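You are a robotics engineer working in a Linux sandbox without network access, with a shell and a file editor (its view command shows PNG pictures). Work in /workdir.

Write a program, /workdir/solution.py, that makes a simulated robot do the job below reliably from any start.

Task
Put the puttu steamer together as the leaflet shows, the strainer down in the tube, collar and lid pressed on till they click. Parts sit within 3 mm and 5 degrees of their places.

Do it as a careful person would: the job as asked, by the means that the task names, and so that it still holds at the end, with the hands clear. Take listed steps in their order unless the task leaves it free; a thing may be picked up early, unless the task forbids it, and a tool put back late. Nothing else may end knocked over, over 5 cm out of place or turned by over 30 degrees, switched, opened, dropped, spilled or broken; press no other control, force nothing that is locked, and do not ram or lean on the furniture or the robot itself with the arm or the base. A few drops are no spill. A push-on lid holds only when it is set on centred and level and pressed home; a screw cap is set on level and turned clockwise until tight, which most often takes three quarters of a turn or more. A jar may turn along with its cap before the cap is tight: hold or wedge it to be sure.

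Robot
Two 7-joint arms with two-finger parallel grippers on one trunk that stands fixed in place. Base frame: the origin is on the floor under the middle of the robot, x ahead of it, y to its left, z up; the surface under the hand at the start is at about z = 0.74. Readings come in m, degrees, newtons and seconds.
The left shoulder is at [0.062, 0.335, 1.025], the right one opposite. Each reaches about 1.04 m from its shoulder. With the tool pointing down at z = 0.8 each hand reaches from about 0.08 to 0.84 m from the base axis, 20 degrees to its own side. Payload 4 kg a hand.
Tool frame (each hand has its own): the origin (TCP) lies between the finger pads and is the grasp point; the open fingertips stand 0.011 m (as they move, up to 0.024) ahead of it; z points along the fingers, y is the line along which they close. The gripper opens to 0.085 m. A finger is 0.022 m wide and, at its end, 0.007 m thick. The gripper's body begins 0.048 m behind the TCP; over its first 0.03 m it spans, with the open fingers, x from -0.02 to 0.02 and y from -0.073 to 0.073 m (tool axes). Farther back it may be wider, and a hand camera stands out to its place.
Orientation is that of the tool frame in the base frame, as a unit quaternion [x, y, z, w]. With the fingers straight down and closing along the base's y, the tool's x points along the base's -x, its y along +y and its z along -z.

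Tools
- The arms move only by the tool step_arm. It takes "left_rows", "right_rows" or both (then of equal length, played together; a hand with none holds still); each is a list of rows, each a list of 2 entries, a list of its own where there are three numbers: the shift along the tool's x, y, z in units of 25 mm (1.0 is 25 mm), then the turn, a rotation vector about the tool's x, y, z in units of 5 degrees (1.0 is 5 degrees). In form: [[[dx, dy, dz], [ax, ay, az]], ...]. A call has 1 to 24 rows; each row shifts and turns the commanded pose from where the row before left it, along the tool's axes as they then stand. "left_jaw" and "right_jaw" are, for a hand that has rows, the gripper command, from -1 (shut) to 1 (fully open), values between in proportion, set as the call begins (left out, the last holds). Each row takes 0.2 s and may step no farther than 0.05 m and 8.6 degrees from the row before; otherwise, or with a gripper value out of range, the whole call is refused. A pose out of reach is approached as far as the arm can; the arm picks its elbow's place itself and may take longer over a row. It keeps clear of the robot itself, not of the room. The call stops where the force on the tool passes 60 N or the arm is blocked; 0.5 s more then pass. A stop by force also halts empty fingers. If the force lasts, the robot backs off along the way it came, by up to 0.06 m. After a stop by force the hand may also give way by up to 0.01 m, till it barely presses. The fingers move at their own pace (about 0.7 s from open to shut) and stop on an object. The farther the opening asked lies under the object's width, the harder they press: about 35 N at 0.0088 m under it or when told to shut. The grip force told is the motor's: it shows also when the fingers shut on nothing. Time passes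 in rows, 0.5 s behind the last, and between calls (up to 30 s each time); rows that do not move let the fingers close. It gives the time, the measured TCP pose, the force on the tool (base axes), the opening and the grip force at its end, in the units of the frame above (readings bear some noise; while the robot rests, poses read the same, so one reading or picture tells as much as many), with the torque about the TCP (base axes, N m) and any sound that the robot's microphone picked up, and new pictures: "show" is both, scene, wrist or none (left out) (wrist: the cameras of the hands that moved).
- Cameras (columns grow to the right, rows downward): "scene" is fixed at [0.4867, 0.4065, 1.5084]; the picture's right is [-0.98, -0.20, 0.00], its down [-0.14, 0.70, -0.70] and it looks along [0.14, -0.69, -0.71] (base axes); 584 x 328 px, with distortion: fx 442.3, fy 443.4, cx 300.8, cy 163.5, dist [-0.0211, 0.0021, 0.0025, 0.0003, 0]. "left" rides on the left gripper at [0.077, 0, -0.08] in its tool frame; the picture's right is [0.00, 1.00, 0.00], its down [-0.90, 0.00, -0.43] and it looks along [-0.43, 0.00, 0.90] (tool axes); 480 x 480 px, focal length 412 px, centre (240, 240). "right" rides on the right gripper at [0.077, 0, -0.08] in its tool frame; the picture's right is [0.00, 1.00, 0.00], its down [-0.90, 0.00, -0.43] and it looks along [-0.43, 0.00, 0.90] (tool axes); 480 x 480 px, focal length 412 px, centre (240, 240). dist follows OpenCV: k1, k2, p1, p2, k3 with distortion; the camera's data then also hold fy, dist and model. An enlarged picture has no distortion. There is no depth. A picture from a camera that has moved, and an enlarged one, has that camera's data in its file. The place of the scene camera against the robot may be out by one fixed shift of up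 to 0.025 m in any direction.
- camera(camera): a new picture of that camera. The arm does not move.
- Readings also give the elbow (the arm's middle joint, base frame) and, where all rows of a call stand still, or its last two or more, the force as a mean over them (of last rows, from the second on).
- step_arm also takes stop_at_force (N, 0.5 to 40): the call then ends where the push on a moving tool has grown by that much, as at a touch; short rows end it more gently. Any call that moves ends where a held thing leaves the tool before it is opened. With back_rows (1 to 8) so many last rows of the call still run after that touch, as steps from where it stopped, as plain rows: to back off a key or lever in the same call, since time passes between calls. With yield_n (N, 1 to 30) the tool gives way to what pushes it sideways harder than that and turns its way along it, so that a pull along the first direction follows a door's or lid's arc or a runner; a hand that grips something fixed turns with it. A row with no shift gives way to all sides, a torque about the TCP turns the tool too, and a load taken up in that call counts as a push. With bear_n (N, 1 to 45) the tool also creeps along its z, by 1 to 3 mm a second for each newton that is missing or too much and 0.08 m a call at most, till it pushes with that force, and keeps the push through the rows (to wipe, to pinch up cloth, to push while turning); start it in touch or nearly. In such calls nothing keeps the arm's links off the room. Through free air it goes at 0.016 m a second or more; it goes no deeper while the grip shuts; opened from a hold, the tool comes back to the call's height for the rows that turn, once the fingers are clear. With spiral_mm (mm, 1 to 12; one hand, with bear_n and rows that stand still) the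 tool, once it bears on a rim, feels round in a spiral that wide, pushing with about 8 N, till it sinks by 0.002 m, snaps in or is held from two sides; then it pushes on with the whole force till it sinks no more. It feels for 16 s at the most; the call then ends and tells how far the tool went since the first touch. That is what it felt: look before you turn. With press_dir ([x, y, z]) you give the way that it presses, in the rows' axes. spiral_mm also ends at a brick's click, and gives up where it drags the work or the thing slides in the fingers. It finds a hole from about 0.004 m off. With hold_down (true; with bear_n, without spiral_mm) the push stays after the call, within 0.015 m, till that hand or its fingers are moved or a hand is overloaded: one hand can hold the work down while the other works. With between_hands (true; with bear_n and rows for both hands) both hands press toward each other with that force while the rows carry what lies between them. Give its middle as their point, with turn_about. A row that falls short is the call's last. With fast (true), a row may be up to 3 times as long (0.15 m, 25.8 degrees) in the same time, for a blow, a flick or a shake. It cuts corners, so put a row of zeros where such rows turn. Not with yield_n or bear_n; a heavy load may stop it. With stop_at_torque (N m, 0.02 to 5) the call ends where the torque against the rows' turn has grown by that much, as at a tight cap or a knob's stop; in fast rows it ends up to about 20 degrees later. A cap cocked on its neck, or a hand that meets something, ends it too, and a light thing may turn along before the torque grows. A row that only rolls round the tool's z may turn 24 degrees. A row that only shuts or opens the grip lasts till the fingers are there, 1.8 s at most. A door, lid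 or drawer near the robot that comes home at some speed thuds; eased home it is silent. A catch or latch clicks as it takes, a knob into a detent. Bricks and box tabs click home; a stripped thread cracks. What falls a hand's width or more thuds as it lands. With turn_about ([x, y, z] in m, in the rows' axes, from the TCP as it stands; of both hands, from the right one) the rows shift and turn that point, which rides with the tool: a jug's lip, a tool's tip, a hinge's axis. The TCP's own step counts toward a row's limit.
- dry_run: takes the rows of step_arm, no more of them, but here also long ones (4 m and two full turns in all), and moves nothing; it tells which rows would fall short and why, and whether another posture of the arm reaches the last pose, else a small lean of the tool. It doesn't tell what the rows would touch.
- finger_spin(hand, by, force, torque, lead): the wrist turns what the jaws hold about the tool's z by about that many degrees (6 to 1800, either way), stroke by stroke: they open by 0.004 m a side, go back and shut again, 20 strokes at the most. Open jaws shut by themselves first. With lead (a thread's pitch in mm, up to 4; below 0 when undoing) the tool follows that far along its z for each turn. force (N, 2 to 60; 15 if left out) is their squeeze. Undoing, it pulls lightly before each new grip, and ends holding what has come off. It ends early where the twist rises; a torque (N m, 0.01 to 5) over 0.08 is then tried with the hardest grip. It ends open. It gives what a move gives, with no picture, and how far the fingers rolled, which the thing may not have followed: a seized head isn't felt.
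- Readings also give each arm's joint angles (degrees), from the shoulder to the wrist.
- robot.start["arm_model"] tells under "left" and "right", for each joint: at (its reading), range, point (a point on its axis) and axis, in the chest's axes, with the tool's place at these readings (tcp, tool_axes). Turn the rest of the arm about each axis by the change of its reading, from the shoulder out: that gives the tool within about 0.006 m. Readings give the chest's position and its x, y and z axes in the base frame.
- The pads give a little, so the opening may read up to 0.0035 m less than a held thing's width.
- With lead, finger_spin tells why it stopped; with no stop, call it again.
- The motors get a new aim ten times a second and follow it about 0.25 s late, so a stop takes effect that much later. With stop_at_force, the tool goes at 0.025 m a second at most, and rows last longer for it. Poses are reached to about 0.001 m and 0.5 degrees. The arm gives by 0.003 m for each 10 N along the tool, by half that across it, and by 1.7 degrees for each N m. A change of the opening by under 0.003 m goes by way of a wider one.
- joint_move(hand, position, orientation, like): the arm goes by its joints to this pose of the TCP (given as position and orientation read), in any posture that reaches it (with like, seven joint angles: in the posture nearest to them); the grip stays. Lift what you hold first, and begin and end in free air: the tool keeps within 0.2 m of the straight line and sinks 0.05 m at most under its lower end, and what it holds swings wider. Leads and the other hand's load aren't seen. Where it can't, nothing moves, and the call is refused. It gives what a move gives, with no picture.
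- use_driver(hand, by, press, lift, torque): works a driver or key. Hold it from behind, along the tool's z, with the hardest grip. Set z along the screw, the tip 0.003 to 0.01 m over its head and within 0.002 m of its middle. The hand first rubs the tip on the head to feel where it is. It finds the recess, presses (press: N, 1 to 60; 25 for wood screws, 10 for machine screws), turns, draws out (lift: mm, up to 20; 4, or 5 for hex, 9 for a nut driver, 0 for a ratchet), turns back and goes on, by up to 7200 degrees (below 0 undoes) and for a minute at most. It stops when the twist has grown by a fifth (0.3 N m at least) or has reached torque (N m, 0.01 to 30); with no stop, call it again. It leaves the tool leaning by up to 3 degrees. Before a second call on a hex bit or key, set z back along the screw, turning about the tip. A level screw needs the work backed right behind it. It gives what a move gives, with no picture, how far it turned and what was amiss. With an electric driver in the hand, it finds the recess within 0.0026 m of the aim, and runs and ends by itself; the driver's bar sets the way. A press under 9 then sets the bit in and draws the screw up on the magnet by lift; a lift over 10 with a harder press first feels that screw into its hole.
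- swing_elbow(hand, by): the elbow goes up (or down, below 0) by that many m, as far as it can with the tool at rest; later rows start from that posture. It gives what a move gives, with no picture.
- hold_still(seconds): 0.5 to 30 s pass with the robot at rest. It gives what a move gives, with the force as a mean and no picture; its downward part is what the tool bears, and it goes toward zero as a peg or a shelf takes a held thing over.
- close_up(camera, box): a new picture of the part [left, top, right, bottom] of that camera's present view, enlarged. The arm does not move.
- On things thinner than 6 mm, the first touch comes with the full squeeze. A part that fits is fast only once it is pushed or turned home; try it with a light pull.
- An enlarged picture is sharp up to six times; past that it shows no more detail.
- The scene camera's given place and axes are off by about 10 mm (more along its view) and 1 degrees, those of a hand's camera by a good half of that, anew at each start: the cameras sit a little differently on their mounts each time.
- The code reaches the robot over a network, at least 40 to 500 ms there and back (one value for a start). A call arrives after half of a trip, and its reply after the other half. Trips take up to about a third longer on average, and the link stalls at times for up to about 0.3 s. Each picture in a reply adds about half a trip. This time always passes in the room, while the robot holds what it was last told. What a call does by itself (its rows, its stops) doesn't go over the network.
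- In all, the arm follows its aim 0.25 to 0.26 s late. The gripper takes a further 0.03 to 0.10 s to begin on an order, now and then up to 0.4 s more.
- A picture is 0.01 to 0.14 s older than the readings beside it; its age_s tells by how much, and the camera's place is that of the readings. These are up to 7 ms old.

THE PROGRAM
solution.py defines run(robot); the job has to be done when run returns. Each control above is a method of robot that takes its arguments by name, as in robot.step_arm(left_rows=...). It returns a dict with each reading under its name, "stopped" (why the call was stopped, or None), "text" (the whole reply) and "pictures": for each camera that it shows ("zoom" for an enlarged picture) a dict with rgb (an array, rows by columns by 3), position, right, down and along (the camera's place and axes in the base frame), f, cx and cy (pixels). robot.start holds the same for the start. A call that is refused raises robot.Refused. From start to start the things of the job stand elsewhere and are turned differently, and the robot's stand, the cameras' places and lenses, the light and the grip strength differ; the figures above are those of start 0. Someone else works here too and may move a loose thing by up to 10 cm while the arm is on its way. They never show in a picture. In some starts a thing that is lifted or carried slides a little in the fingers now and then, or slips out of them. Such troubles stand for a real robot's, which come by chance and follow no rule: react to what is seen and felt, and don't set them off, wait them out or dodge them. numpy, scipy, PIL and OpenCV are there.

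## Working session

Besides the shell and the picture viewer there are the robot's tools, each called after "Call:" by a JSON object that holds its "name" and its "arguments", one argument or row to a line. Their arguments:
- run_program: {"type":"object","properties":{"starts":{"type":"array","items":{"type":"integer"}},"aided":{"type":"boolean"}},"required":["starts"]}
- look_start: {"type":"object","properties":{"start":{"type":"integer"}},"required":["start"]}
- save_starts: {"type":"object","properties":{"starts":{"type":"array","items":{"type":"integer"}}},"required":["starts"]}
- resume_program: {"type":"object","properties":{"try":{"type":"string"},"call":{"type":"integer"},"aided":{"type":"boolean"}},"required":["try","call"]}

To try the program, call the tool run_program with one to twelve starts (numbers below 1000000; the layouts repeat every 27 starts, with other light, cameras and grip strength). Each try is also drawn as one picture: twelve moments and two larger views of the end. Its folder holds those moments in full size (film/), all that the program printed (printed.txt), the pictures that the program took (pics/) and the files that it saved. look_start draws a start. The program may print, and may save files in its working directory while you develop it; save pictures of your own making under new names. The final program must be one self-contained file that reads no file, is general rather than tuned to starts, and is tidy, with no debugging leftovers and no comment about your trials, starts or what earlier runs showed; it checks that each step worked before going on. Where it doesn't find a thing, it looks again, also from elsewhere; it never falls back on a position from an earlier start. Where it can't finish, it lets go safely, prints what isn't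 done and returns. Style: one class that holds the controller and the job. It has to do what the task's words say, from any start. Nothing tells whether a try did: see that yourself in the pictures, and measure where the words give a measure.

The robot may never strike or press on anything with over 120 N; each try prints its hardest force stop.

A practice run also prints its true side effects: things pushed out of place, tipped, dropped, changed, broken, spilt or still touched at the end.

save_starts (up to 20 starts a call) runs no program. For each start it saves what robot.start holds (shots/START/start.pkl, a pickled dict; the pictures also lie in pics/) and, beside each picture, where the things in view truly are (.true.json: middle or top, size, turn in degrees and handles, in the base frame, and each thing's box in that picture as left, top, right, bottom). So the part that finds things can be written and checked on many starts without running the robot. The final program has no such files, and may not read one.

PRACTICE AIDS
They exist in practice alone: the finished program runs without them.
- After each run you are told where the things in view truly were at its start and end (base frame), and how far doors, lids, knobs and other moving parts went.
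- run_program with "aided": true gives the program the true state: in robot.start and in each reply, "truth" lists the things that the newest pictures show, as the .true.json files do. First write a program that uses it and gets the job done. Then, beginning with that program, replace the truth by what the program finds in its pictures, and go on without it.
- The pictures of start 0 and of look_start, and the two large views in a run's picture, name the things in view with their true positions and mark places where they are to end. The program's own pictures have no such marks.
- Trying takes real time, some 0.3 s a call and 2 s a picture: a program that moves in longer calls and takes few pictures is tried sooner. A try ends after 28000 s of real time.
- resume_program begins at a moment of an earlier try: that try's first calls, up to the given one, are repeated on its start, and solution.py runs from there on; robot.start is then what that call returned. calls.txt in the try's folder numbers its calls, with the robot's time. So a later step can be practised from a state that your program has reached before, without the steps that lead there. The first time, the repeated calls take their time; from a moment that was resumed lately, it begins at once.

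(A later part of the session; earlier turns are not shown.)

```bash
cd /workdir; wc -l core.py dev/*.py; cat core.py
```

```text
  827 core.py
   49 dev/base.py
   18 dev/exp1.py
   13 dev/exp2.py
   22 dev/exp3.py
   31 dev/handle.py
   30 dev/kin.py
   51 dev/meas.py
   14 dev/mont.py
  111 dev/motion.py
   27 dev/off.py
   17 dev/overview.py
   11 dev/show.py
   16 dev/side.py
   25 dev/sum.py
    9 dev/t1.py
   22 dev/t10.py
   19 dev/t2.py
   11 dev/t3.py
   15 dev/t4.py
   17 dev/t5.py
   11 dev/t6.py
    8 dev/t7.py
   16 dev/t8.py
   23 dev/t9.py
   12 dev/tab.py
   73 dev/tail.py
  164 dev/vis.py
 1662 total
"""Puts a puttu steamer together: collar on the pot, tube in the collar, strainer in the tube, lid on top.

The right arm works alone and is guided by its hand camera. All parts are round, so each is found by
fitting its circular edges. A pose is a pair (position, axes) in the base frame; a part's position is
the middle of its foot. Lengths are in metres.
"""
import cv2
import numpy as np
from scipy.spatial.transform import Rotation

UP = np.array([0.0, 0.0, 1.0])
LEVEL = np.eye(3)
STILL = [[0, 0, 0], [0, 0, 0]]
FULL_OPENING = 0.085
CAMERA_PLACE = np.array([0.077, 0.0, -0.08])
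CAMERA_AXES = Rotation.from_euler("ZX", [90, -25.55], degrees=True).as_matrix()
MIDDLE = np.array([0.50, -0.25, 1.10])
EASY_POSTURE = [45, 10, 45, 90, -6, 68, 0]
LOOKOUTS = [((0.50, -0.28, 1.10), 0, 15), ((0.56, -0.08, 1.10), 50, 28),
            ((0.64, -0.30, 1.08), -45, 28), ((0.45, -0.15, 1.08), -80, 5)]
MORE_LOOKOUTS = [((0.42, -0.33, 1.10), -20, 8), ((0.44, -0.02, 1.10), 20, 15),
                 ((0.68, -0.14, 1.10), 0, 32), ((0.55, -0.36, 1.10), -30, 25)]

# edges: (profile as (radius, height) points, +1 outline or -1 hole, +1 brighter or -1 darker inside, channel)
# body: the cylinders (radius, top) that hold the part; on, seat: what carries it and how high its foot then is
# width, tips, opening: how wide it is where the pads take it, the fingertips' height there and their opening before
# span: the opening that puts both fingertips on its top; leans: how far the hand may lean while it sets the part in
PARTS = {
    "pot": dict(
        edges=[([(0.039, 0.110)], 1, 0, "grey"), ([(0.0323, 0.110)], 1, 0, "grey")],
        body=[(0.076, 0.060), (0.068, 0.075), (0.056, 0.090), (0.040, 0.110)]),
    "collar": dict(
        edges=[([(0.0389, 0.023), (0.0386, 0.012)], 1, 1, "red"), ([(0.023, 0.021), (0.0236, 0.0)], -1, -1, "red")],
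        body=[(0.039, 0.024)], on="pot", seat=0.098, clicks=True,
        width=0.078, tips=0.013, opening=0.085, span=0.055, leans=55),
    "tube": dict(
        edges=[([(0.029, 0.155)], 1, 1, "grey"), ([(0.0272, 0.155)], 1, -1, "grey")],
        body=[(0.029, 0.155)], on="collar", seat=0.0065, clicks=False,
        width=0.058, tips=0.128, opening=0.080, span=0.049, leans=45),
    "strainer": dict(
        edges=[([(0.0252, 0.0026)], 1, 1, "grey"), ([(0.0068, 0.1196), (0.0068, 0.107)], 1, 0, "grey")],
        body=[(0.025, 0.004), (0.007, 0.122)], on="tube", seat=0.0215, clicks=False,
        width=0.014, tips=0.108, opening=0.045, span=0.0, leans=20),
    "lid": dict(
        edges=[([(0.0302, 0.015), (0.0318, 0.001)], 1, 0, "grey"), ([(0.0112, 0.036), (0.0112, 0.027)], 1, -1, "grey")],
        body=[(0.033, 0.020), (0.011, 0.039)], on="tube", seat=0.141, clicks=True,
        width=0.022, tips=0.023, opening=0.050, span=0.0, leans=55),
}
STEPS = ["collar", "tube", "strainer", "lid"]


class Setback(Exception):
    """A step did not work and has to begin again."""


def turn(vector):
    return cv2.Rodrigues(np.asarray(vector, float))[0]


def turn_between(a, b):
    return Rotation.from_matrix(b @ a.T).as_rotvec()


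def hand_axes(heading, lean):
    """The tool's axes with the camera on top and the fingers leaning from straight down toward the heading."""
    return Rotation.from_euler("ZYZ", [heading, 180 - lean, 180], degrees=True).as_matrix()


def heading_of(axes):
    return np.degrees(np.arctan2(axes[0, 1], -axes[1, 1]))


def tilt_of(axes):
    return np.degrees(np.arccos(np.clip(axes[2, 2], -1, 1)))


def height_of(name):
    return PARTS[name]["body"][-1][1]


def fingertip(opening):
    """How far the fingertips stand ahead of the TCP."""
    return np.sqrt(0.057 ** 2 - max(opening / 2 - 0.005, 0) ** 2) - 0.033


def jaw_for(opening):
    return float(np.clip(2 * opening / FULL_OPENING - 1, -1, 1))


def hand_balls(opening):
    """Balls (x, y, z, radius) in the tool frame that together cover the hand and wrist."""
    balls = [(0, 0, -0.09, 0.044), (0, 0, -0.14, 0.047), (0, 0, -0.20, 0.048), (0, 0, -0.26, 0.048),
             (0.083, 0, -0.09, 0.022), (-0.045, 0, -0.095, 0.026)]
    for side in (-1, 1):
        balls += [(x, side * (opening / 2 + 0.004), fingertip(opening) - back, 0.0065)
                  for x in (-0.0055, 0.0055) for back in (0.0055, 0.018)]
        balls += [(0, side * (opening / 2 + 0.011), -0.025, 0.016), (0, side * (0.03 + opening / 4), -0.06, 0.023),
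                  (0.06, side * 0.025, -0.145, 0.028)]
    return np.array(balls)


def part_balls(name, pose):
    """Points on the part's body, as balls of no size."""
    profile = [(radius, share * top) for radius, top in PARTS[name]["body"] for share in (0, 0.5, 1)]
    return np.pad(circles(profile, 10).reshape(-1, 3) @ pose[1].T + pose[0], ((0, 0), (0, 1)))


def touch_pose(point, axes, opening):
    """The hand's pose that has the fingertips on the vertical through the point, their lower edge at its height."""
    return point + 0.011 * abs(axes[2, 0]) * UP - axes[:, 2] * fingertip(opening), axes


def grasp_pose(name, foot, axes):
    part = PARTS[name]
    position = touch_pose(foot + part["tips"] * UP, axes, part["width"])[0]
    return position + 0.008 * axes[:, 2] * (1, 1, 0), axes


def straight_path(start, goals, step):
    poses = [start]
    for position, axes in goals:
        p0, axes0 = poses[-1]
        spin = turn_between(axes0, axes)
        n = int(max(np.linalg.norm(position - p0) / step, np.degrees(np.linalg.norm(spin)) / 8)) + 1
        poses += [(p0 + (position - p0) * k / n, turn(spin * k / n) @ axes0) for k in range(1, n + 1)]
    return poses


def rows_along(poses):
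    return [[(a0.T @ (p1 - p0) / 0.025).tolist(), (np.degrees(a0.T @ turn_between(a0, a1)) / 5).tolist()]
            for (p0, a0), (p1, a1) in zip(poses, poses[1:])]


def project(view, points):
    x = (points - view["place"]) @ view["axes"]
    return view["centre"] + view["f"] * x[..., :2] / np.maximum(x[..., 2:], 1e-3)


def sample(image, pixels):
    at = pixels.reshape(len(pixels), -1, 2).astype(np.float32)
    values = cv2.remap(image, at, None, cv2.INTER_LINEAR, borderMode=cv2.BORDER_REPLICATE)
    return values.reshape(pixels.shape[:-1] + image.shape[2:])


def slope_across(image, pixels, direction):
    return (sample(image, pixels - 0.75 * direction) - sample(image, pixels + 0.75 * direction)) / 1.5


def edge_merit(image, pixels, normals, polarity):
    """Near 1 where an edge with that normal lies within a pixel, near 0 or below elsewhere."""
    normals = normals[..., None, :]
    line = pixels[..., None, :] + np.array([[-0.8], [0], [0.8]]) * normals
    across, along = slope_across(image, line, normals), slope_across(image, line, normals[..., ::-1] * (1, -1))
    if polarity:
        across = (across * polarity).clip(0)
    return ((across ** 2 - 2 * along ** 2) / (across ** 2 + along ** 2 + 4)).max(-1)


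def blank_out(view, points):
    """Marks the picture as hidden behind the convex thing with these corners."""
    hull = cv2.convexHull(project(view, points).clip(-5000, 5000).round().astype(np.int32))
    view["free"] = cv2.fillConvexPoly(view["free"].copy(), hull, 0)


def circles(profile, count):
    angle = np.linspace(0, 2 * np.pi, count, endpoint=False)
    return np.array([np.column_stack([r * np.cos(angle), r * np.sin(angle), np.full(count, z)]) for r, z in profile])


def outline(view, edge, pose):
    """The points of an edge in the part's frame, their pixels and their outward normals in the picture."""
    profile, side = edge[:2]
    local = circles(profile, int(np.clip(profile[0][0] * 3000, 32, 96)))
    pixels = project(view, local @ pose[1].T + pose[0])
    normals = (np.roll(pixels[0], -1, 0) - np.roll(pixels[0], 1, 0))[:, ::-1] * (1, -1)
    normals /= np.linalg.norm(normals, axis=1, keepdims=True).clip(1e-9)
    normals *= np.sign(((pixels[0] - pixels[0].mean(0)) * normals).sum())
    outermost = np.argmax(side * (pixels * normals).sum(2), 0), np.arange(len(normals))
    return local[outermost], pixels[outermost], normals


def trace(view, name, pose, reach):
    """Looks for the part's edges within reach pixels of where the pose puts them."""
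    found = []
    for edge in PARTS[name]["edges"]:
        local, pixels, normals = outline(view, edge, pose)
        shifts = np.arange(-reach - 0.5, reach + 0.51, 0.5)
        slope = slope_across(view[edge[3]], pixels[:, None] + shifts[:, None] * normals[:, None], normals[:, None])
        slope = slope * edge[2] if edge[2] else abs(slope)
        left, mid, right = slope[:, :-2], slope[:, 1:-1], slope[:, 2:]
        merit = np.sqrt(mid.clip(0)) * (1 - 0.6 * (shifts[1:-1] / (reach + 0.5)) ** 2)
        merit *= (mid >= left) & (mid > right) & (mid > 1.5)
        best = np.arange(len(pixels)), merit.argmax(1)
        shift = shifts[1:-1][best[1]] + 0.25 * (left - right)[best] / np.minimum((left - 2 * mid + right)[best], -1e-6)
        good = (merit[best] > 0) & (sample(view["free"], pixels) > 0)
        found.append((local[good], (pixels + shift[:, None] * normals)[good], normals[good]))
    return [np.concatenate(column) for column in zip(*found)]


def misfit(view, traced, pose):
    """The traced edges' distances from the model in pixels, their change per shift of a point, and the points."""
    local, pixels, normals = traced
    points = local @ pose[1].T + pose[0]
    x = (points - view["place"]) @ view["axes"]
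    change = np.column_stack([normals, -(normals * x[:, :2]).sum(1) / x[:, 2]]) * view["f"] / x[:, 2:]
    return ((pixels - project(view, points)) * normals).sum(1), change @ view["axes"].T, points


def fit(view, name, pose, off=0.004, rise=0.001, tilt=1e-4):
    """Fits the part to the picture; off, rise and tilt are how far its place, height and axis may be wrong."""
    prior = 1 / np.array([0.02, 0.02, rise, tilt, tilt, 1e-4]) ** 2
    pivot = PARTS[name]["edges"][0][0][0][1] * UP
    widest = max(off * view["f"] / np.linalg.norm(pose[0] + pivot - view["place"]), 5)
    moved = np.zeros(6)
    for reach in np.round(2 * np.maximum(widest * 0.65 ** np.arange(np.log(widest) / 0.43 + 1), 1.5)) / 2:
        traced = trace(view, name, pose, reach)
        for _ in range(3):
            distance, change, points = misfit(view, traced, pose)
            centre = pose[0] + pose[1] @ pivot
            jacobian = np.c_[change, np.cross(points - centre, change)]
            weighted = jacobian.T / (1 + (distance / (0.35 * reach)) ** 2) ** 2
            step = np.linalg.solve(weighted @ jacobian + np.diag(prior), weighted @ distance - prior * moved)
            moved += step
            axes = turn(step[3:]) @ pose[1]
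            pose = (centre + step[:3] - axes @ pivot, axes)
    merits, shown = [], []
    for edge in PARTS[name]["edges"]:
        _, pixels, normals = outline(view, edge, pose)
        seen = sample(view["free"], pixels) > 0
        merits.append(edge_merit(view[edge[3]], pixels, normals, edge[2])[seen].mean() if seen.sum() > 5 else 0.0)
        shown.append(seen.mean())
    return dict(name=name, view=view, pose=pose, traced=traced, merits=np.array(merits), shown=np.array(shown))


def ring_places(view, name, level, near, within, count):
    """The likeliest places of the upright part whose foot is at the given level, from its widest edges."""
    edges = PARTS[name]["edges"]
    radius, height = np.mean(edges[0][0], 0)
    radii = [radius] + [e[0][0][0] for e in edges[1:] if abs(e[0][0][1] - height) < 0.005]
    cell = max((view["place"][2] - level - height) / view["f"], 0.0005)
    span = int((within + radius) / cell) + 6
    to_world = np.array([[cell, 0, near[0] - span * cell], [0, cell, near[1] - span * cell], [0, 0, level + height]])
    lens = np.array([[view["f"], 0, view["centre"][0]], [0, view["f"], view["centre"][1]], [0, 0, 1]])
    warp = lens @ view["axes"].T @ (to_world - np.outer(view["place"], UP))
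    flat, free = (cv2.warpPerspective(image, warp, (2 * span + 1,) * 2, flags=cv2.INTER_LINEAR | cv2.WARP_INVERSE_MAP)
                  for image in (view[edges[0][3]], view["free"]))
    flat, free = cv2.GaussianBlur(flat, (0, 0), 0.6), cv2.erode(free, None).astype(np.float32)
    gx, gy = cv2.Sobel(flat, -1, 1, 0) / 8, cv2.Sobel(flat, -1, 0, 1) / 8
    weight = free / (gx ** 2 + gy ** 2 + 4)
    k = np.arange(-int(radius / cell) - 4, int(radius / cell) + 5)
    offset = k + 1j * k[:, None]
    ring = sum(np.exp(-0.5 * (abs(offset) - r / cell) ** 2) for r in radii)
    doubled = ring * np.exp(2j * np.angle(offset))
    cosine, sine, cover = (cv2.filter2D(field, -1, kernel.astype(np.float32), borderType=cv2.BORDER_CONSTANT) for field, kernel in
                           [((gx ** 2 - gy ** 2) * weight, doubled.real), (2 * gx * gy * weight, doubled.imag), (free, ring)])
    score = (cosine + sine) / np.maximum(cover, 0.6 * ring.sum())
    score *= cv2.circle(np.zeros_like(score), (span, span), int(within / cell), 1, -1)
    places = []
    for _ in range(count):
        _, best, _, spot = cv2.minMaxLoc(score)
        if best > 0.25:
            places.append(to_world @ (*spot, 1) - height * UP)
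        cv2.circle(score, spot, int(0.006 / cell), 0, -1)
    return places


def is_steel(found):
    view, (foot, axes) = found["view"], found["pose"]
    radius, height = PARTS[found["name"]]["edges"][0][0][0]
    pixels = project(view, circles([(0.9 * radius, height)], 48)[0] @ axes.T + foot)
    red, _, blue = sample(view["rgb"], pixels).T
    return np.median((red - blue) / (red + 10)) < 0.3


def sightings(view, name, level, near, within, count=4):
    """The fits of the upright part that the picture bears out, the best first."""
    places = ring_places(view, name, level, near, within, count) + [np.r_[near[:2], level]]
    fits = [fit(view, name, (place, LEVEL), off=0.003) for place in places]
    fits = [f for f in fits if f["merits"][0] > 0.55 and f["merits"][1] > 0.4 and f["shown"].min() > 0.45
            and (name == "collar" or is_steel(f))]
    return sorted(fits, key=lambda f: -f["merits"].sum())


class SteamerAssembler:
    def __init__(self, robot):
        self.robot = robot
        self.now = robot.start
        model = robot.start["arm_model"]["right"]
        chest, chest_axes = np.array(robot.start["chest position"]), np.array(robot.start["chest axes"])
        self.model_angles, self.limits = np.array(model["at"]), np.array(model["range"])
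        self.pivots, self.hinges = np.array(model["point"]) @ chest_axes + chest, np.array(model["axis"]) @ chest_axes
        self.model_pose = (np.array(model["tcp"]) @ chest_axes + chest,
< truncated lines 323-564 >
...     jacobian[:, :3] = -change @ view["axes"]
                    jacobian[:, 3:6] = -np.cross(points - view["place"], change) @ view["axes"]
                    jacobian[:, 6], jacobian[:, 7 + 2 * i:9 + 2 * i] = change[:, 2], change[:, :2]
                    weighted = jacobian.T / (1 + (distance / softness) ** 2)
                    matrix, vector = matrix + weighted @ jacobian, vector + weighted @ distance
            x += np.linalg.solve(matrix, vector)
            self.mount_error, self.counter = x[:6].copy(), x[6]
        for i, group in enumerate(groups):
            self.places[group[0]["name"]] = np.r_[x[7 + 2 * i:9 + 2 * i], x[6]]

    def find_handle(self, views):
        """The direction of the pot's handle, from its two long edges."""
        angle = np.radians(np.arange(0, 360, 0.5))
        way = np.column_stack([np.cos(angle), np.sin(angle), 0 * angle])[:, None]
        spine = self.places["pot"] + way * np.linspace(0.085, 0.172, 24)[:, None] + np.outer(np.linspace(0.072, 0.092, 24), UP)
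        score = 0
        for view in views:
            for side in (-0.01, 0.01):
                pixels = project(view, spine + side * np.cross(UP, way))
                normals = (pixels[:, -1:] - pixels[:, :1])[..., ::-1] * (1, -1)
                normals /= np.linalg.norm(normals, axis=2, keepdims=True)
                score += (edge_merit(view["grey"], pixels, normals, 0) * (sample(view["free"], pixels) > 0)).mean(1)
        return way[np.argmax(score), 0]

    def find_wall(self, views):
        """The y of the bright wall that ends the dark counter on the right."""
        ys = np.arange(-0.35, -0.75, -0.002)
        x, y = np.meshgrid(np.arange(0.35, 0.8, 0.005), ys)
        strips = []
        for view in views:
            pixels = project(view, np.dstack([x, y, np.full_like(x, self.counter)]))
            strips.append(np.ma.array(sample(view["grey"], pixels), mask=sample(view["free"], pixels) == 0))
        profile = np.ma.median(np.ma.hstack(strips), 1).filled(np.inf)
        return ys[np.argmax(np.r_[profile[:-1] > 1.25 * np.median(profile[:30]), True])] + 0.012

    def get_ready(self):
        """Takes the left hand out of the way and turns the right one round, away from the wall."""
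        left = np.array(self.now["left_position"]), Rotation.from_quat(self.now["left_orientation"]).as_matrix()
        if left[0][1] < 0.3:
            self.call("step_arm", left_rows=rows_along(straight_path(left, [(np.array([0.48, 0.36, 1.08]), left[1])], 0.04)))
        way, inward, ahead = -np.sign(self.now["right_joint angles"][6]), MIDDLE - (0.04, 0, 0.02), hand_axes(0, 15)
        heading = heading_of(self.hand()[1])
        self.move((inward, hand_axes(heading + 25 * way, 0)), (inward, hand_axes(heading + 100 * way, 0)), (MIDDLE, ahead), look=False)
        self.call("joint_move", hand="right", position=MIDDLE.tolist(),
                  orientation=Rotation.from_matrix(ahead).as_quat().tolist(), like=EASY_POSTURE)

    def survey(self):
        """Finds all parts, the handle and the wall, and calibrates the camera on the way."""
        views, groups = [], {}
        for lookouts in (LOOKOUTS, MORE_LOOKOUTS):
            for position, heading, lean in lookouts:
                self.move((np.array(position), hand_axes(heading, lean)))
                views.append(self.look())
            groups = {name: self.best_group(views, name) for name in PARTS}
            if all(groups.values()):
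                break
        if not groups["pot"]:
            raise Setback("the pot was not found")
        self.calibrate([group for group in groups.values() if group])
        self.handle, self.wall = self.find_handle(views), self.find_wall(views)

    def clear_view(self, name):
        """The present picture without what the load and the taller things hide of the part."""
        view = dict(self.look())
        if self.held:
            foot, axes = self.held_pose()
            for radius, top in PARTS[self.held]["body"]:
                blank_out(view, circles([(radius + 0.002, 0), (radius + 0.002, top)], 24).reshape(-1, 3) @ axes.T + foot)
        above = self.level_of(name) + height_of(name)
        for x, y, radius, bottom, top in self.obstacles(without=name):
            points = circles([(radius, max(bottom, above)), (radius, top)], 16).reshape(-1, 3) + (x, y, 0)
            if top > above + 0.01 and ((points - view["place"]) @ view["axes"][:, 2]).min() > 0.01:
                blank_out(view, points)
        return view

    def put_at(self, name, place):
        """Notes the part's place; what is already put together moves as one."""
        stack = ["pot"] + self.done
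        for other in stack if name in stack else ():
            self.places[other] = np.r_[place[:2], self.places[other][2]]
        self.places[name] = place

    def locate(self, name):
        """Updates the part's place from the present picture; returns how far it was off, or infinity if it is not seen."""
        guess = self.places[name]
        seen = sightings(self.clear_view(name), name, self.level_of(name), guess, 0.13)
        seen = [f for f in seen if np.linalg.norm(f["pose"][0] - guess) < 0.003] or seen
        if not seen:
            return np.inf
        self.put_at(name, seen[0]["pose"][0])
        return np.linalg.norm(self.places[name][:2] - guess[:2])

    def search(self, name):
        """Looks for the part from the lookouts till two of them agree on its place."""
        hanging = np.linalg.norm(self.in_hand[0]) if self.held else 0
        lowest = self.obstacles(without=self.held)[:, 4].max() + hanging + 0.06
        views, group = [], []
        for (x, y, z), heading, lean in LOOKOUTS + MORE_LOOKOUTS:
            goal = (np.array([x, y, max(z, lowest)]), hand_axes(heading, lean))
            if len(group) < 2 and self.route(goal, FULL_OPENING):
                self.travel(goal, None if self.held else FULL_OPENING)
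                views.append(self.clear_view(name))
                group = self.best_group(views, name)
        if not group:
            raise Setback(f"the {name} was not found")
        self.put_at(name, np.mean([f["pose"][0] for f in group], 0))
        if name in ["pot"] + self.done:
            self.handle = self.find_handle(views)

    def held_pose(self):
        position, axes = self.hand()
        return position + axes @ self.in_hand[0], axes @ self.in_hand[1]

    def hold_at(self, pose):
        position, axes = self.hand()
        self.in_hand = axes.T @ (pose[0] - position), axes.T @ pose[1]

    def check_hold(self):
        """Measures anew how the held part sits in the fingers, where it may have slid or swung."""
        view, (foot, axes) = self.look(), self.held_pose()
        grip, hinge = foot + axes[:, 2] * (PARTS[self.held]["tips"] + 0.005), self.hand()[1][:, 1]
        best = None
        for slide, swing in [(slide, swing) for slide in (0, 0.007, 0.014) for swing in (0, -0.1, 0.1)]:
            guess = grip + turn(hinge * swing) @ (foot - grip) - slide * UP, turn(hinge * swing) @ axes
            found = fit(view, self.held, guess, rise=0.005, tilt=0.05)
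            if best is None or found["merits"].sum() > best["merits"].sum() + 0.1:
                best = found
            if best["merits"][0] > 0.75 and best["merits"][1] > 0.4:
                break
        if best["merits"][0] > 0.5:
            self.hold_at(best["pose"])

    # ---- the job ----

    def hand_pose_for(self, foot, heading=None):
        """The hand's pose that has the held part upright with its foot there."""
        axes, axis = self.hand()[1], self.held_pose()[1][:, 2]
        axes = turn(np.cross(axis, UP)) @ axes
        if heading is not None:
            axes = turn(np.radians(heading - heading_of(axes)) * UP) @ axes
        return foot - axes @ self.in_hand[0], axes

    def reach_for(self, name, axes, back):
        """Brings the open fingers round the part, looking on the way; returns whether it stayed where it was."""
        part = PARTS[name]
        near = 0.008 + (height_of(name) - part["tips"]) * back[2] + 0.6 * part["width"] * np.hypot(*back[:2])
        self.travel(grasp_pose(name, self.places[name] + 0.085 * back, axes), part["opening"])
        off = self.locate(name)
        if off == np.inf:
            self.search(name)
        for out in (near + 0.004, near, near):
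            goal = grasp_pose(name, self.places[name] + out * back, axes)
            if off < 0.008 and abs((goal[0] - self.hand()[0]) @ axes[:, 1]) + 0.2 * np.linalg.norm(goal[0] - self.hand()[0]) > 0.002:
                self.move(goal)
                off = self.locate(name)
        if off > 0.008:
            return False
        touched = self.move(grasp_pose(name, self.places[name], axes), step=0.004, stop_at_force=4)
        if touched or 0.005 < self.locate(name) < np.inf:
            self.shift(0.05 * back)
            return False
        return True

    def take(self, name):
        """Picks the part up; returns the heading for setting it in."""
        if name not in self.places:
            self.search(name)
        for _ in range(4):
            axes, back, set_heading = self.plan(name)
            if self.reach_for(name, axes, back):
                self.set_fingers(0, look=True)
                if abs(self.now["right_width"] - PARTS[name]["width"]) < 0.004:
                    self.held = name
                    self.hold_at((self.places[name], LEVEL))
                    self.check_hold()
                    self.shift(0.05 * back, step=0.015)
                    self.check_hold()
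                    return set_heading
                self.set_fingers(PARTS[name]["opening"])
                self.shift(0.05 * back)
        raise Setback(f"the {name} could not be taken")

    def find_mouth(self, name, heading):
        """Carries the part to where the camera sees the mouth that it goes into, and measures both."""
        base = PARTS[name]["on"]
        for _ in range(4):
            axes = self.hand_pose_for(0, heading)[1]
            self.travel(self.hand_pose_for(self.stand_off(name, axes), heading))
            self.check_hold()
            off = self.locate(base)
            if off < 0.015:
                return
            if off == np.inf:
                self.search(base)
        raise Setback(f"the {base} is not to be seen")

    def centre_over(self, point):
        """Brings the held part's foot over the point; corrections are halved, as part of each miss is chance."""
        self.move(self.hand_pose_for(point + 0.015 * UP), step=0.02)
        self.check_hold()
        for share in (0.7, 0.5, 0.5):
            foot = self.held_pose()[0]
            self.move(self.hand_pose_for(np.r_[(foot + share * (point - foot))[:2], point[2] + 0.004]), step=0.01)
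            self.check_hold()
            if np.linalg.norm((self.held_pose()[0] - point)[:2]) < 0.001:
                break

    def lower_in(self, name):
        """Lowers the held part onto its seat; where it catches on the rim, it tries again a little to the side."""
        mouth, seat = self.mouth_of(name), self.seat_of(name)
        for side in [0, 0] + [0.0025 * turn(angle * UP)[0] for angle in np.radians([0, 180, 60, 240, 120, 300])]:
            self.centre_over(mouth + side)
            touched = self.shift((seat[2] - 0.008 - self.held_pose()[0][2]) * UP, step=0.003, stop_at_force=3)
            self.check_hold()
            short = self.held_pose()[0][2] - seat[2]
            if touched and short < 0.6 * (mouth[2] - seat[2]) + 0.001:
                return short
            self.shift((mouth[2] + 0.01 - self.held_pose()[0][2]) * UP, step=0.01)
            if not touched:
                break
        raise Setback(f"the {name} does not go in")

    def let_go(self):
        part, self.held = PARTS[self.held], None
        self.set_fingers(part["width"] + min(0.012, 0.4 * part["width"]))
        self.shift(0.045 * UP, step=0.015)

    def press_on(self, name, force):
        """Presses on the part's top with the fingertips; returns how far above its place that top is felt."""
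        top, span = self.seat_of(name) + height_of(name) * UP, PARTS[name]["span"]
        heading = self.best_heading(5, lambda axes: [touch_pose(top + 0.03 * UP, axes, span)])[1]
        self.travel(touch_pose(top + 0.03 * UP, hand_axes(heading, 5), span), span)
        position, axes = touch_pose(top, hand_axes(heading, 5), span)
        if self.move((position - 0.006 * UP, axes), step=0.003, stop_at_force=3):
            self.shift(-0.026 * UP, step=0.0012, stop_at_force=force)
        short = self.hand()[0][2] - position[2]
        self.shift(0.045 * UP, step=0.015)
        return short

    def is_home(self, name, short):
        """Whether the part has clicked if it should, and is seen or felt to sit in its place."""
        if PARTS[name]["clicks"] and self.clicks <= sum(PARTS[other]["clicks"] for other in self.done):
            return False
        seat = self.seat_of(name)
        found = fit(self.look(), name, (seat, LEVEL), rise=0.005, tilt=0.05)
        if found["merits"][0] < 0.5:
            return abs(short) < 0.003
        return np.linalg.norm(found["pose"][0] + found["pose"][1][:, 2] * height_of(name) - seat - height_of(name) * UP) < 0.004

    def set_in(self, name, heading):
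        self.find_mouth(name, heading)
        short = self.lower_in(name)
        if PARTS[name]["clicks"] and self.clicks <= sum(PARTS[other]["clicks"] for other in self.done):
            self.shift(-0.024 * UP, step=0.0011, stop_at_force=14)
        self.let_go()
        self.places[name] = self.seat_of(name)
        for force in (14, 22, 30):
            if self.is_home(name, short):
                return
            short = self.press_on(name, force if PARTS[name]["clicks"] else force / 4)
        if not self.is_home(name, short):
            raise Setback(f"the {name} is not home")

    def put_down(self):
        """Stands the held part where it was taken from."""
        place = self.places[self.held]
        self.travel(self.hand_pose_for(place + 0.04 * UP))
        self.check_hold()
        self.move(self.hand_pose_for(place - 0.008 * UP), step=0.003, stop_at_force=3)
        self.let_go()

    def assemble(self):
        self.get_ready()
        self.survey()
        for _ in range(len(STEPS) + 4):
            if self.done == STEPS:
                break
            name = STEPS[len(self.done)]
            try:
                self.set_in(name, self.take(name))
                self.done.append(name)
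            except Setback as setback:
                print(setback)
                if self.held:
                    self.put_down()
                self.places.pop(name, None)
                self.shift(0.05 * UP)
        self.travel((MIDDLE + (-0.04, 0, 0.03), hand_axes(0, 15)))
        if self.done != STEPS:
            print("not done:", STEPS[len(self.done):])


def run(robot):
    SteamerAssembler(robot).assemble()
```

```bash
cd /workdir; cat dev/tail.py; cat dev/sum.py; cat dev/seg.sh; cat dev/off.py; cat mk.sh; ls; ls runs 2>/dev/null | tail -20
```

```text
# ======== development logging (not part of the final program) ========
import pickle as _pickle, time as _time, traceback as _tb, functools as _ft
_LOG, _TRUE, _OUT = [], {}, open("dev.txt", "w")
_KEYS = {"steamer pot": "pot", "steamer tube": "tube", "strainer": "strainer", "rubber collar": "collar", "steamer lid": "lid"}
np.set_printoptions(precision=1, suppress=True, linewidth=200)
def _p(*a):
    print(*a, file=_OUT, flush=True)
def _truth(r):
    for t in r.get("truth") or []:
        for k, n in _KEYS.items():
            if t["name"].endswith(k): _TRUE[n] = dict(t, t=r.get("t"))
def _cmp(name, pose):
    t = _TRUE.get(name)
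    s = f"foot {pose[0] * 1000} tilt {tilt_of(pose[1]):.1f}"
    if not t: return s
    c = np.array(t["centre"], float)
    if name == "pot": c -= Rotation.from_euler("z", t["yaw"], degrees=True).apply([0.018, 0.0385, 0])
    return s + f" | err {(pose[0] + pose[1][:, 2] * height_of(name) / 2 - c) * 1000} tt {t['tilt']}"
_STD = ("t", "stopped", "text", "pictures", "truth", "chest position", "chest axes", "right joints allow a turn about the tool's z of", "left joints allow a turn about the tool's z of")
class _Spy:
    def __init__(s, robot): s._r = robot; s.start = robot.start; s.Refused = robot.Refused; s.n = 0; _truth(robot.start); _LOG.append(dict(tag="start", reply=dict(robot.start), truth=dict(_TRUE), pic=robot.start["pictures"].get("right")))
    def __getattr__(s, name):
        def f(**k):
            r = getattr(s._r, name)(**k); s.n += 1; _truth(r)
            _LOG.append(dict(tag=f"{name[:4]}", args=k, reply=dict(r), truth=dict(_TRUE), pic=next(iter(r["pictures"].values()), None)))
            kk = " ".join(f"{a.replace('right_', '').replace('stop_at_force', 'saf')}={len(b) if a.endswith('rows') else np.round(b, 2).tolist() if isinstance(b, (list, float)) else b}" for a, b in k.items() if a not in ("hand", "show", "like", "orientation"))
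            extra = [l[:150] for l in r["text"].split("\n") if l and not l.startswith(("left_", "right_", "t:", "chest", "truth", "right joints allow", "left joints allow", "stops so far", "stopped"))]
            if "right_position" in r:
                st = r["stopped"] or ""
                st = "touch" + st[14:17] if "changed by as much" in st else st[:170]
                _p(f"[{s.n}] t={r['t']} {name.replace('step_arm', '')} {kk} p={np.array(r['right_position']) * 1000} F={np.array(r['right_force'])} w={r['right_width'] * 1000:.1f}", "STOP " + st if st else "", *extra)
            return r
        return f
def _wrap(name, after):
    if not hasattr(SteamerAssembler, name): return
    g = getattr(SteamerAssembler, name)
    def h(self, *a, **k):
        t0 = _time.process_time(); r = g(self, *a, **k)
        _p("    ", name, after(self, r, *a), f"({_time.process_time() - t0:.1f}s)" if _time.process_time() - t0 > 1 else ""); return r
    setattr(SteamerAssembler, name, h)
_last = {}
_fit0 = fit
def fit(*a, **k):
    r = _fit0(*a, **k); _last[r["name"]] = r; return r
_wrap("survey", lambda s, r: f"mount {s.mount_error[:3] * 1000} {np.degrees(s.mount_error[3:]).round(2).tolist()} counter {s.counter:.4f} wall {s.wall:.3f} handle {np.degrees(np.arctan2(s.handle[1], s.handle[0])):.0f}\n" + "\n".join(f"        {n} " + _cmp(n, (p, LEVEL)) for n, p in s.places.items()))
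_wrap("plan", lambda s, r, n, *a: f"{n} heading {heading_of(r[0]):.0f} lean {180 - tilt_of(r[0]):.0f} slant {np.degrees(np.arccos(r[1][2])):.0f} set {r[2]:.0f}")
_wrap("locate", lambda s, r, n, *a: f"{n} None" if r == np.inf else f"{n} off {r * 1000:.1f} " + _cmp(n, (s.places[n], LEVEL)))
_m = lambda n: f" m {(_last[n]['merits'] * 100).astype(int)} sh {(_last[n]['shown'] * 100).astype(int)}"
_wrap("check_hold", lambda s, r, *a: f"{s.in_hand[0] * 1000} " + _cmp(s.held, s.held_pose()) + _m(s.held))
_wrap("travel", lambda s, r, *a: f"q={np.round(s.now['right_joint angles'])} elbow y {s.now['right_elbow'][1]}")
_wrap("is_home", lambda s, r, n, short: f"{n} {r} clicks {s.clicks} short {short * 1000:.1f} d={(_last[n]['pose'][0] - s.seat_of(n)) * 1000} " + _cmp(n, _last[n]["pose"]) + _m(n))
_wrap("lower_in", lambda s, r, n: f"{n} short {r * 1000:.1f}")
_wrap("press_on", lambda s, r, n, f: f"{n} short {r * 1000:.1f}")
_wrap("search", lambda s, r, n: f"{n} " + _cmp(n, (s.places[n], LEVEL)))
_print = print
def print(*a, **k):
    if "file" not in k: _p("PRINT", *a)
    _print(*a, **k)
_self = []
_wrap("get_ready", lambda s, r: _self.append(s))
#EXTRA#
_run0 = run
def run(robot):
    try:
        _run0(_Spy(robot))
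    except Exception:
        _p(_tb.format_exc()); print(_tb.format_exc()[-200:])

    finally:
        _p("END", {n: (t["centre"], t["tilt"]) for n, t in _TRUE.items()})
        _pickle.dump(_LOG, open("log.pkl", "wb"))
import sys,glob,re,ast,numpy as np
# one line per run: outcome from truth + notable events
for d in sorted(glob.glob(f'/workdir/runs/{sys.argv[1]}_start*'),key=lambda x:int(x.split('start')[1])):
    try: T=open(d+'/dev.txt').read().split('\n')
    except FileNotFoundError: continue
    ev=[]; n=0
    for l in T:
        m=re.match(r'\[(\d+)\]',l)
        if m: n=m.group(1)
        if 'heard:' in l: ev.append(f"{n}:{l.split('heard: ')[1]}")
        if l.startswith('PRINT'): ev.append(f"{n}:!{l[6:60]}")
        if 'Error' in l: ev.append(l[:60])
        w=l.split()
        if w[:1]==['plan']: ev.append('|'+w[1][:3].upper()+f"{w[3]}/{w[5]}")
        if w[:1]==['locate'] and (w[2]=='None' or float(w[3])>3): ev.append(f"{n}:loc-{w[1][:3]}-{w[2] if w[2]=='None' else w[3]}")
        if w[:1]==['lower_in']: ev.append(f"in{w[3]}")
        if w[:1]==['press_on']: ev.append(f"press{w[3]}")
        if w[:1]==['search']: ev.append(f"{n}:search")
        if 'saf=3' in l and 'rows=24' not in l: ev.append('v')
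        if w[:1]==['is_home'] and w[2]=='False': ev.append(f"{n}:nothome(c{w[4]})")
    e=[l for l in T if l.startswith('END')]; ok='?'
    if e:
        E=ast.literal_eval(e[0][4:]); Z=dict(collar=.850,tube=.922,strainer=.927,lid=1.005)
        ok='OK ' if all(k in E and abs(E[k][0][2]-z)<.0021 and E[k][1]<3 and np.hypot(*np.subtract(E[k][0][:2],E['collar'][0][:2]))<.0031 for k,z in Z.items()) else 'BAD'
    print(d.split('start')[1],ok,' '.join(ev))
#!/bin/bash
# seg.sh run from to : log lines of calls from..to
awk -v a=$2 -v b=$3 '/^\[/{n=substr($1,2)+0} n>=a&&n<=b' /workdir/runs/$1/dev.txt | sed 's/check_hold/hold/; s/  */ /g; s/\[ /[/g; s/ \]/]/g; s/rows=/r/' | cut -c1-${4:-150}
import sys,pickle,importlib.util,numpy as np,cv2
from PIL import Image
sys.path.insert(0,'/workdir')
import core
from core import *
np.set_printoptions(precision=2,suppress=True,linewidth=170)
class Rb: pass
def load(run):
    L=pickle.load(open(f'/workdir/runs/{run}/log.pkl','rb')); r=Rb(); r.start=L[0]['reply']; s=SteamerAssembler(r)
    return L,s
def view(s,L,i):
    s.now=L[i]['reply']; s.view=s.make_view(L[i]['reply']['pictures']['right']); return s.view
def surveyed(run):
    L,s=load(run); idx=[i for i,l in enumerate(L) if i and l['pic'] is not None][:4]
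    V=[view(s,L,i) for i in idx]; G={n:s.best_group(V,n) for n in PARTS}; s.calibrate([g for g in G.values() if g]); s.handle,s.wall=s.find_handle(V),s.find_wall(V)
    return L,s
def draw(v,fits=(),k=2,gamma=0.75):
    im=(255*(v['rgb']/255).clip(0,1)**gamma).astype(np.uint8); im[v['free']==0]//=np.array([1,1,2],np.uint8)
    im=cv2.resize(im,None,fx=k,fy=k,interpolation=cv2.INTER_CUBIC)
    for name,pose in fits:
        for e in PARTS[name]['edges']:
            for u in outline(v,e,pose)[1]: cv2.circle(im,tuple(((u+.5)*k).astype(int).tolist()),1,(0,255,0),-1)
    return im
def save(ims,cols=4):
    ims=list(ims)
    while len(ims)%cols and len(ims)>cols: ims.append(ims[0]*0)
    Image.fromarray(np.vstack([np.hstack(ims[i:i+cols]) for i in range(0,len(ims),cols)])).save('/workdir/dev/v.png')
#!/bin/bash
cd /workdir; cat core.py dev/tail.py > solution.py; python3 -m py_compile solution.py
__pycache__
core.py
dev
mk.sh
pics
runs
shots
solution.py
start0
007_start0
008_start0
008_start1
008_start2
008_start3
008_start5
008_start8
009_start0
010_start8
011_start8
012_start8
013_start8
014_start0
014_start10
014_start2
014_start4
014_start5
014_start6
014_start7
014_start9
```

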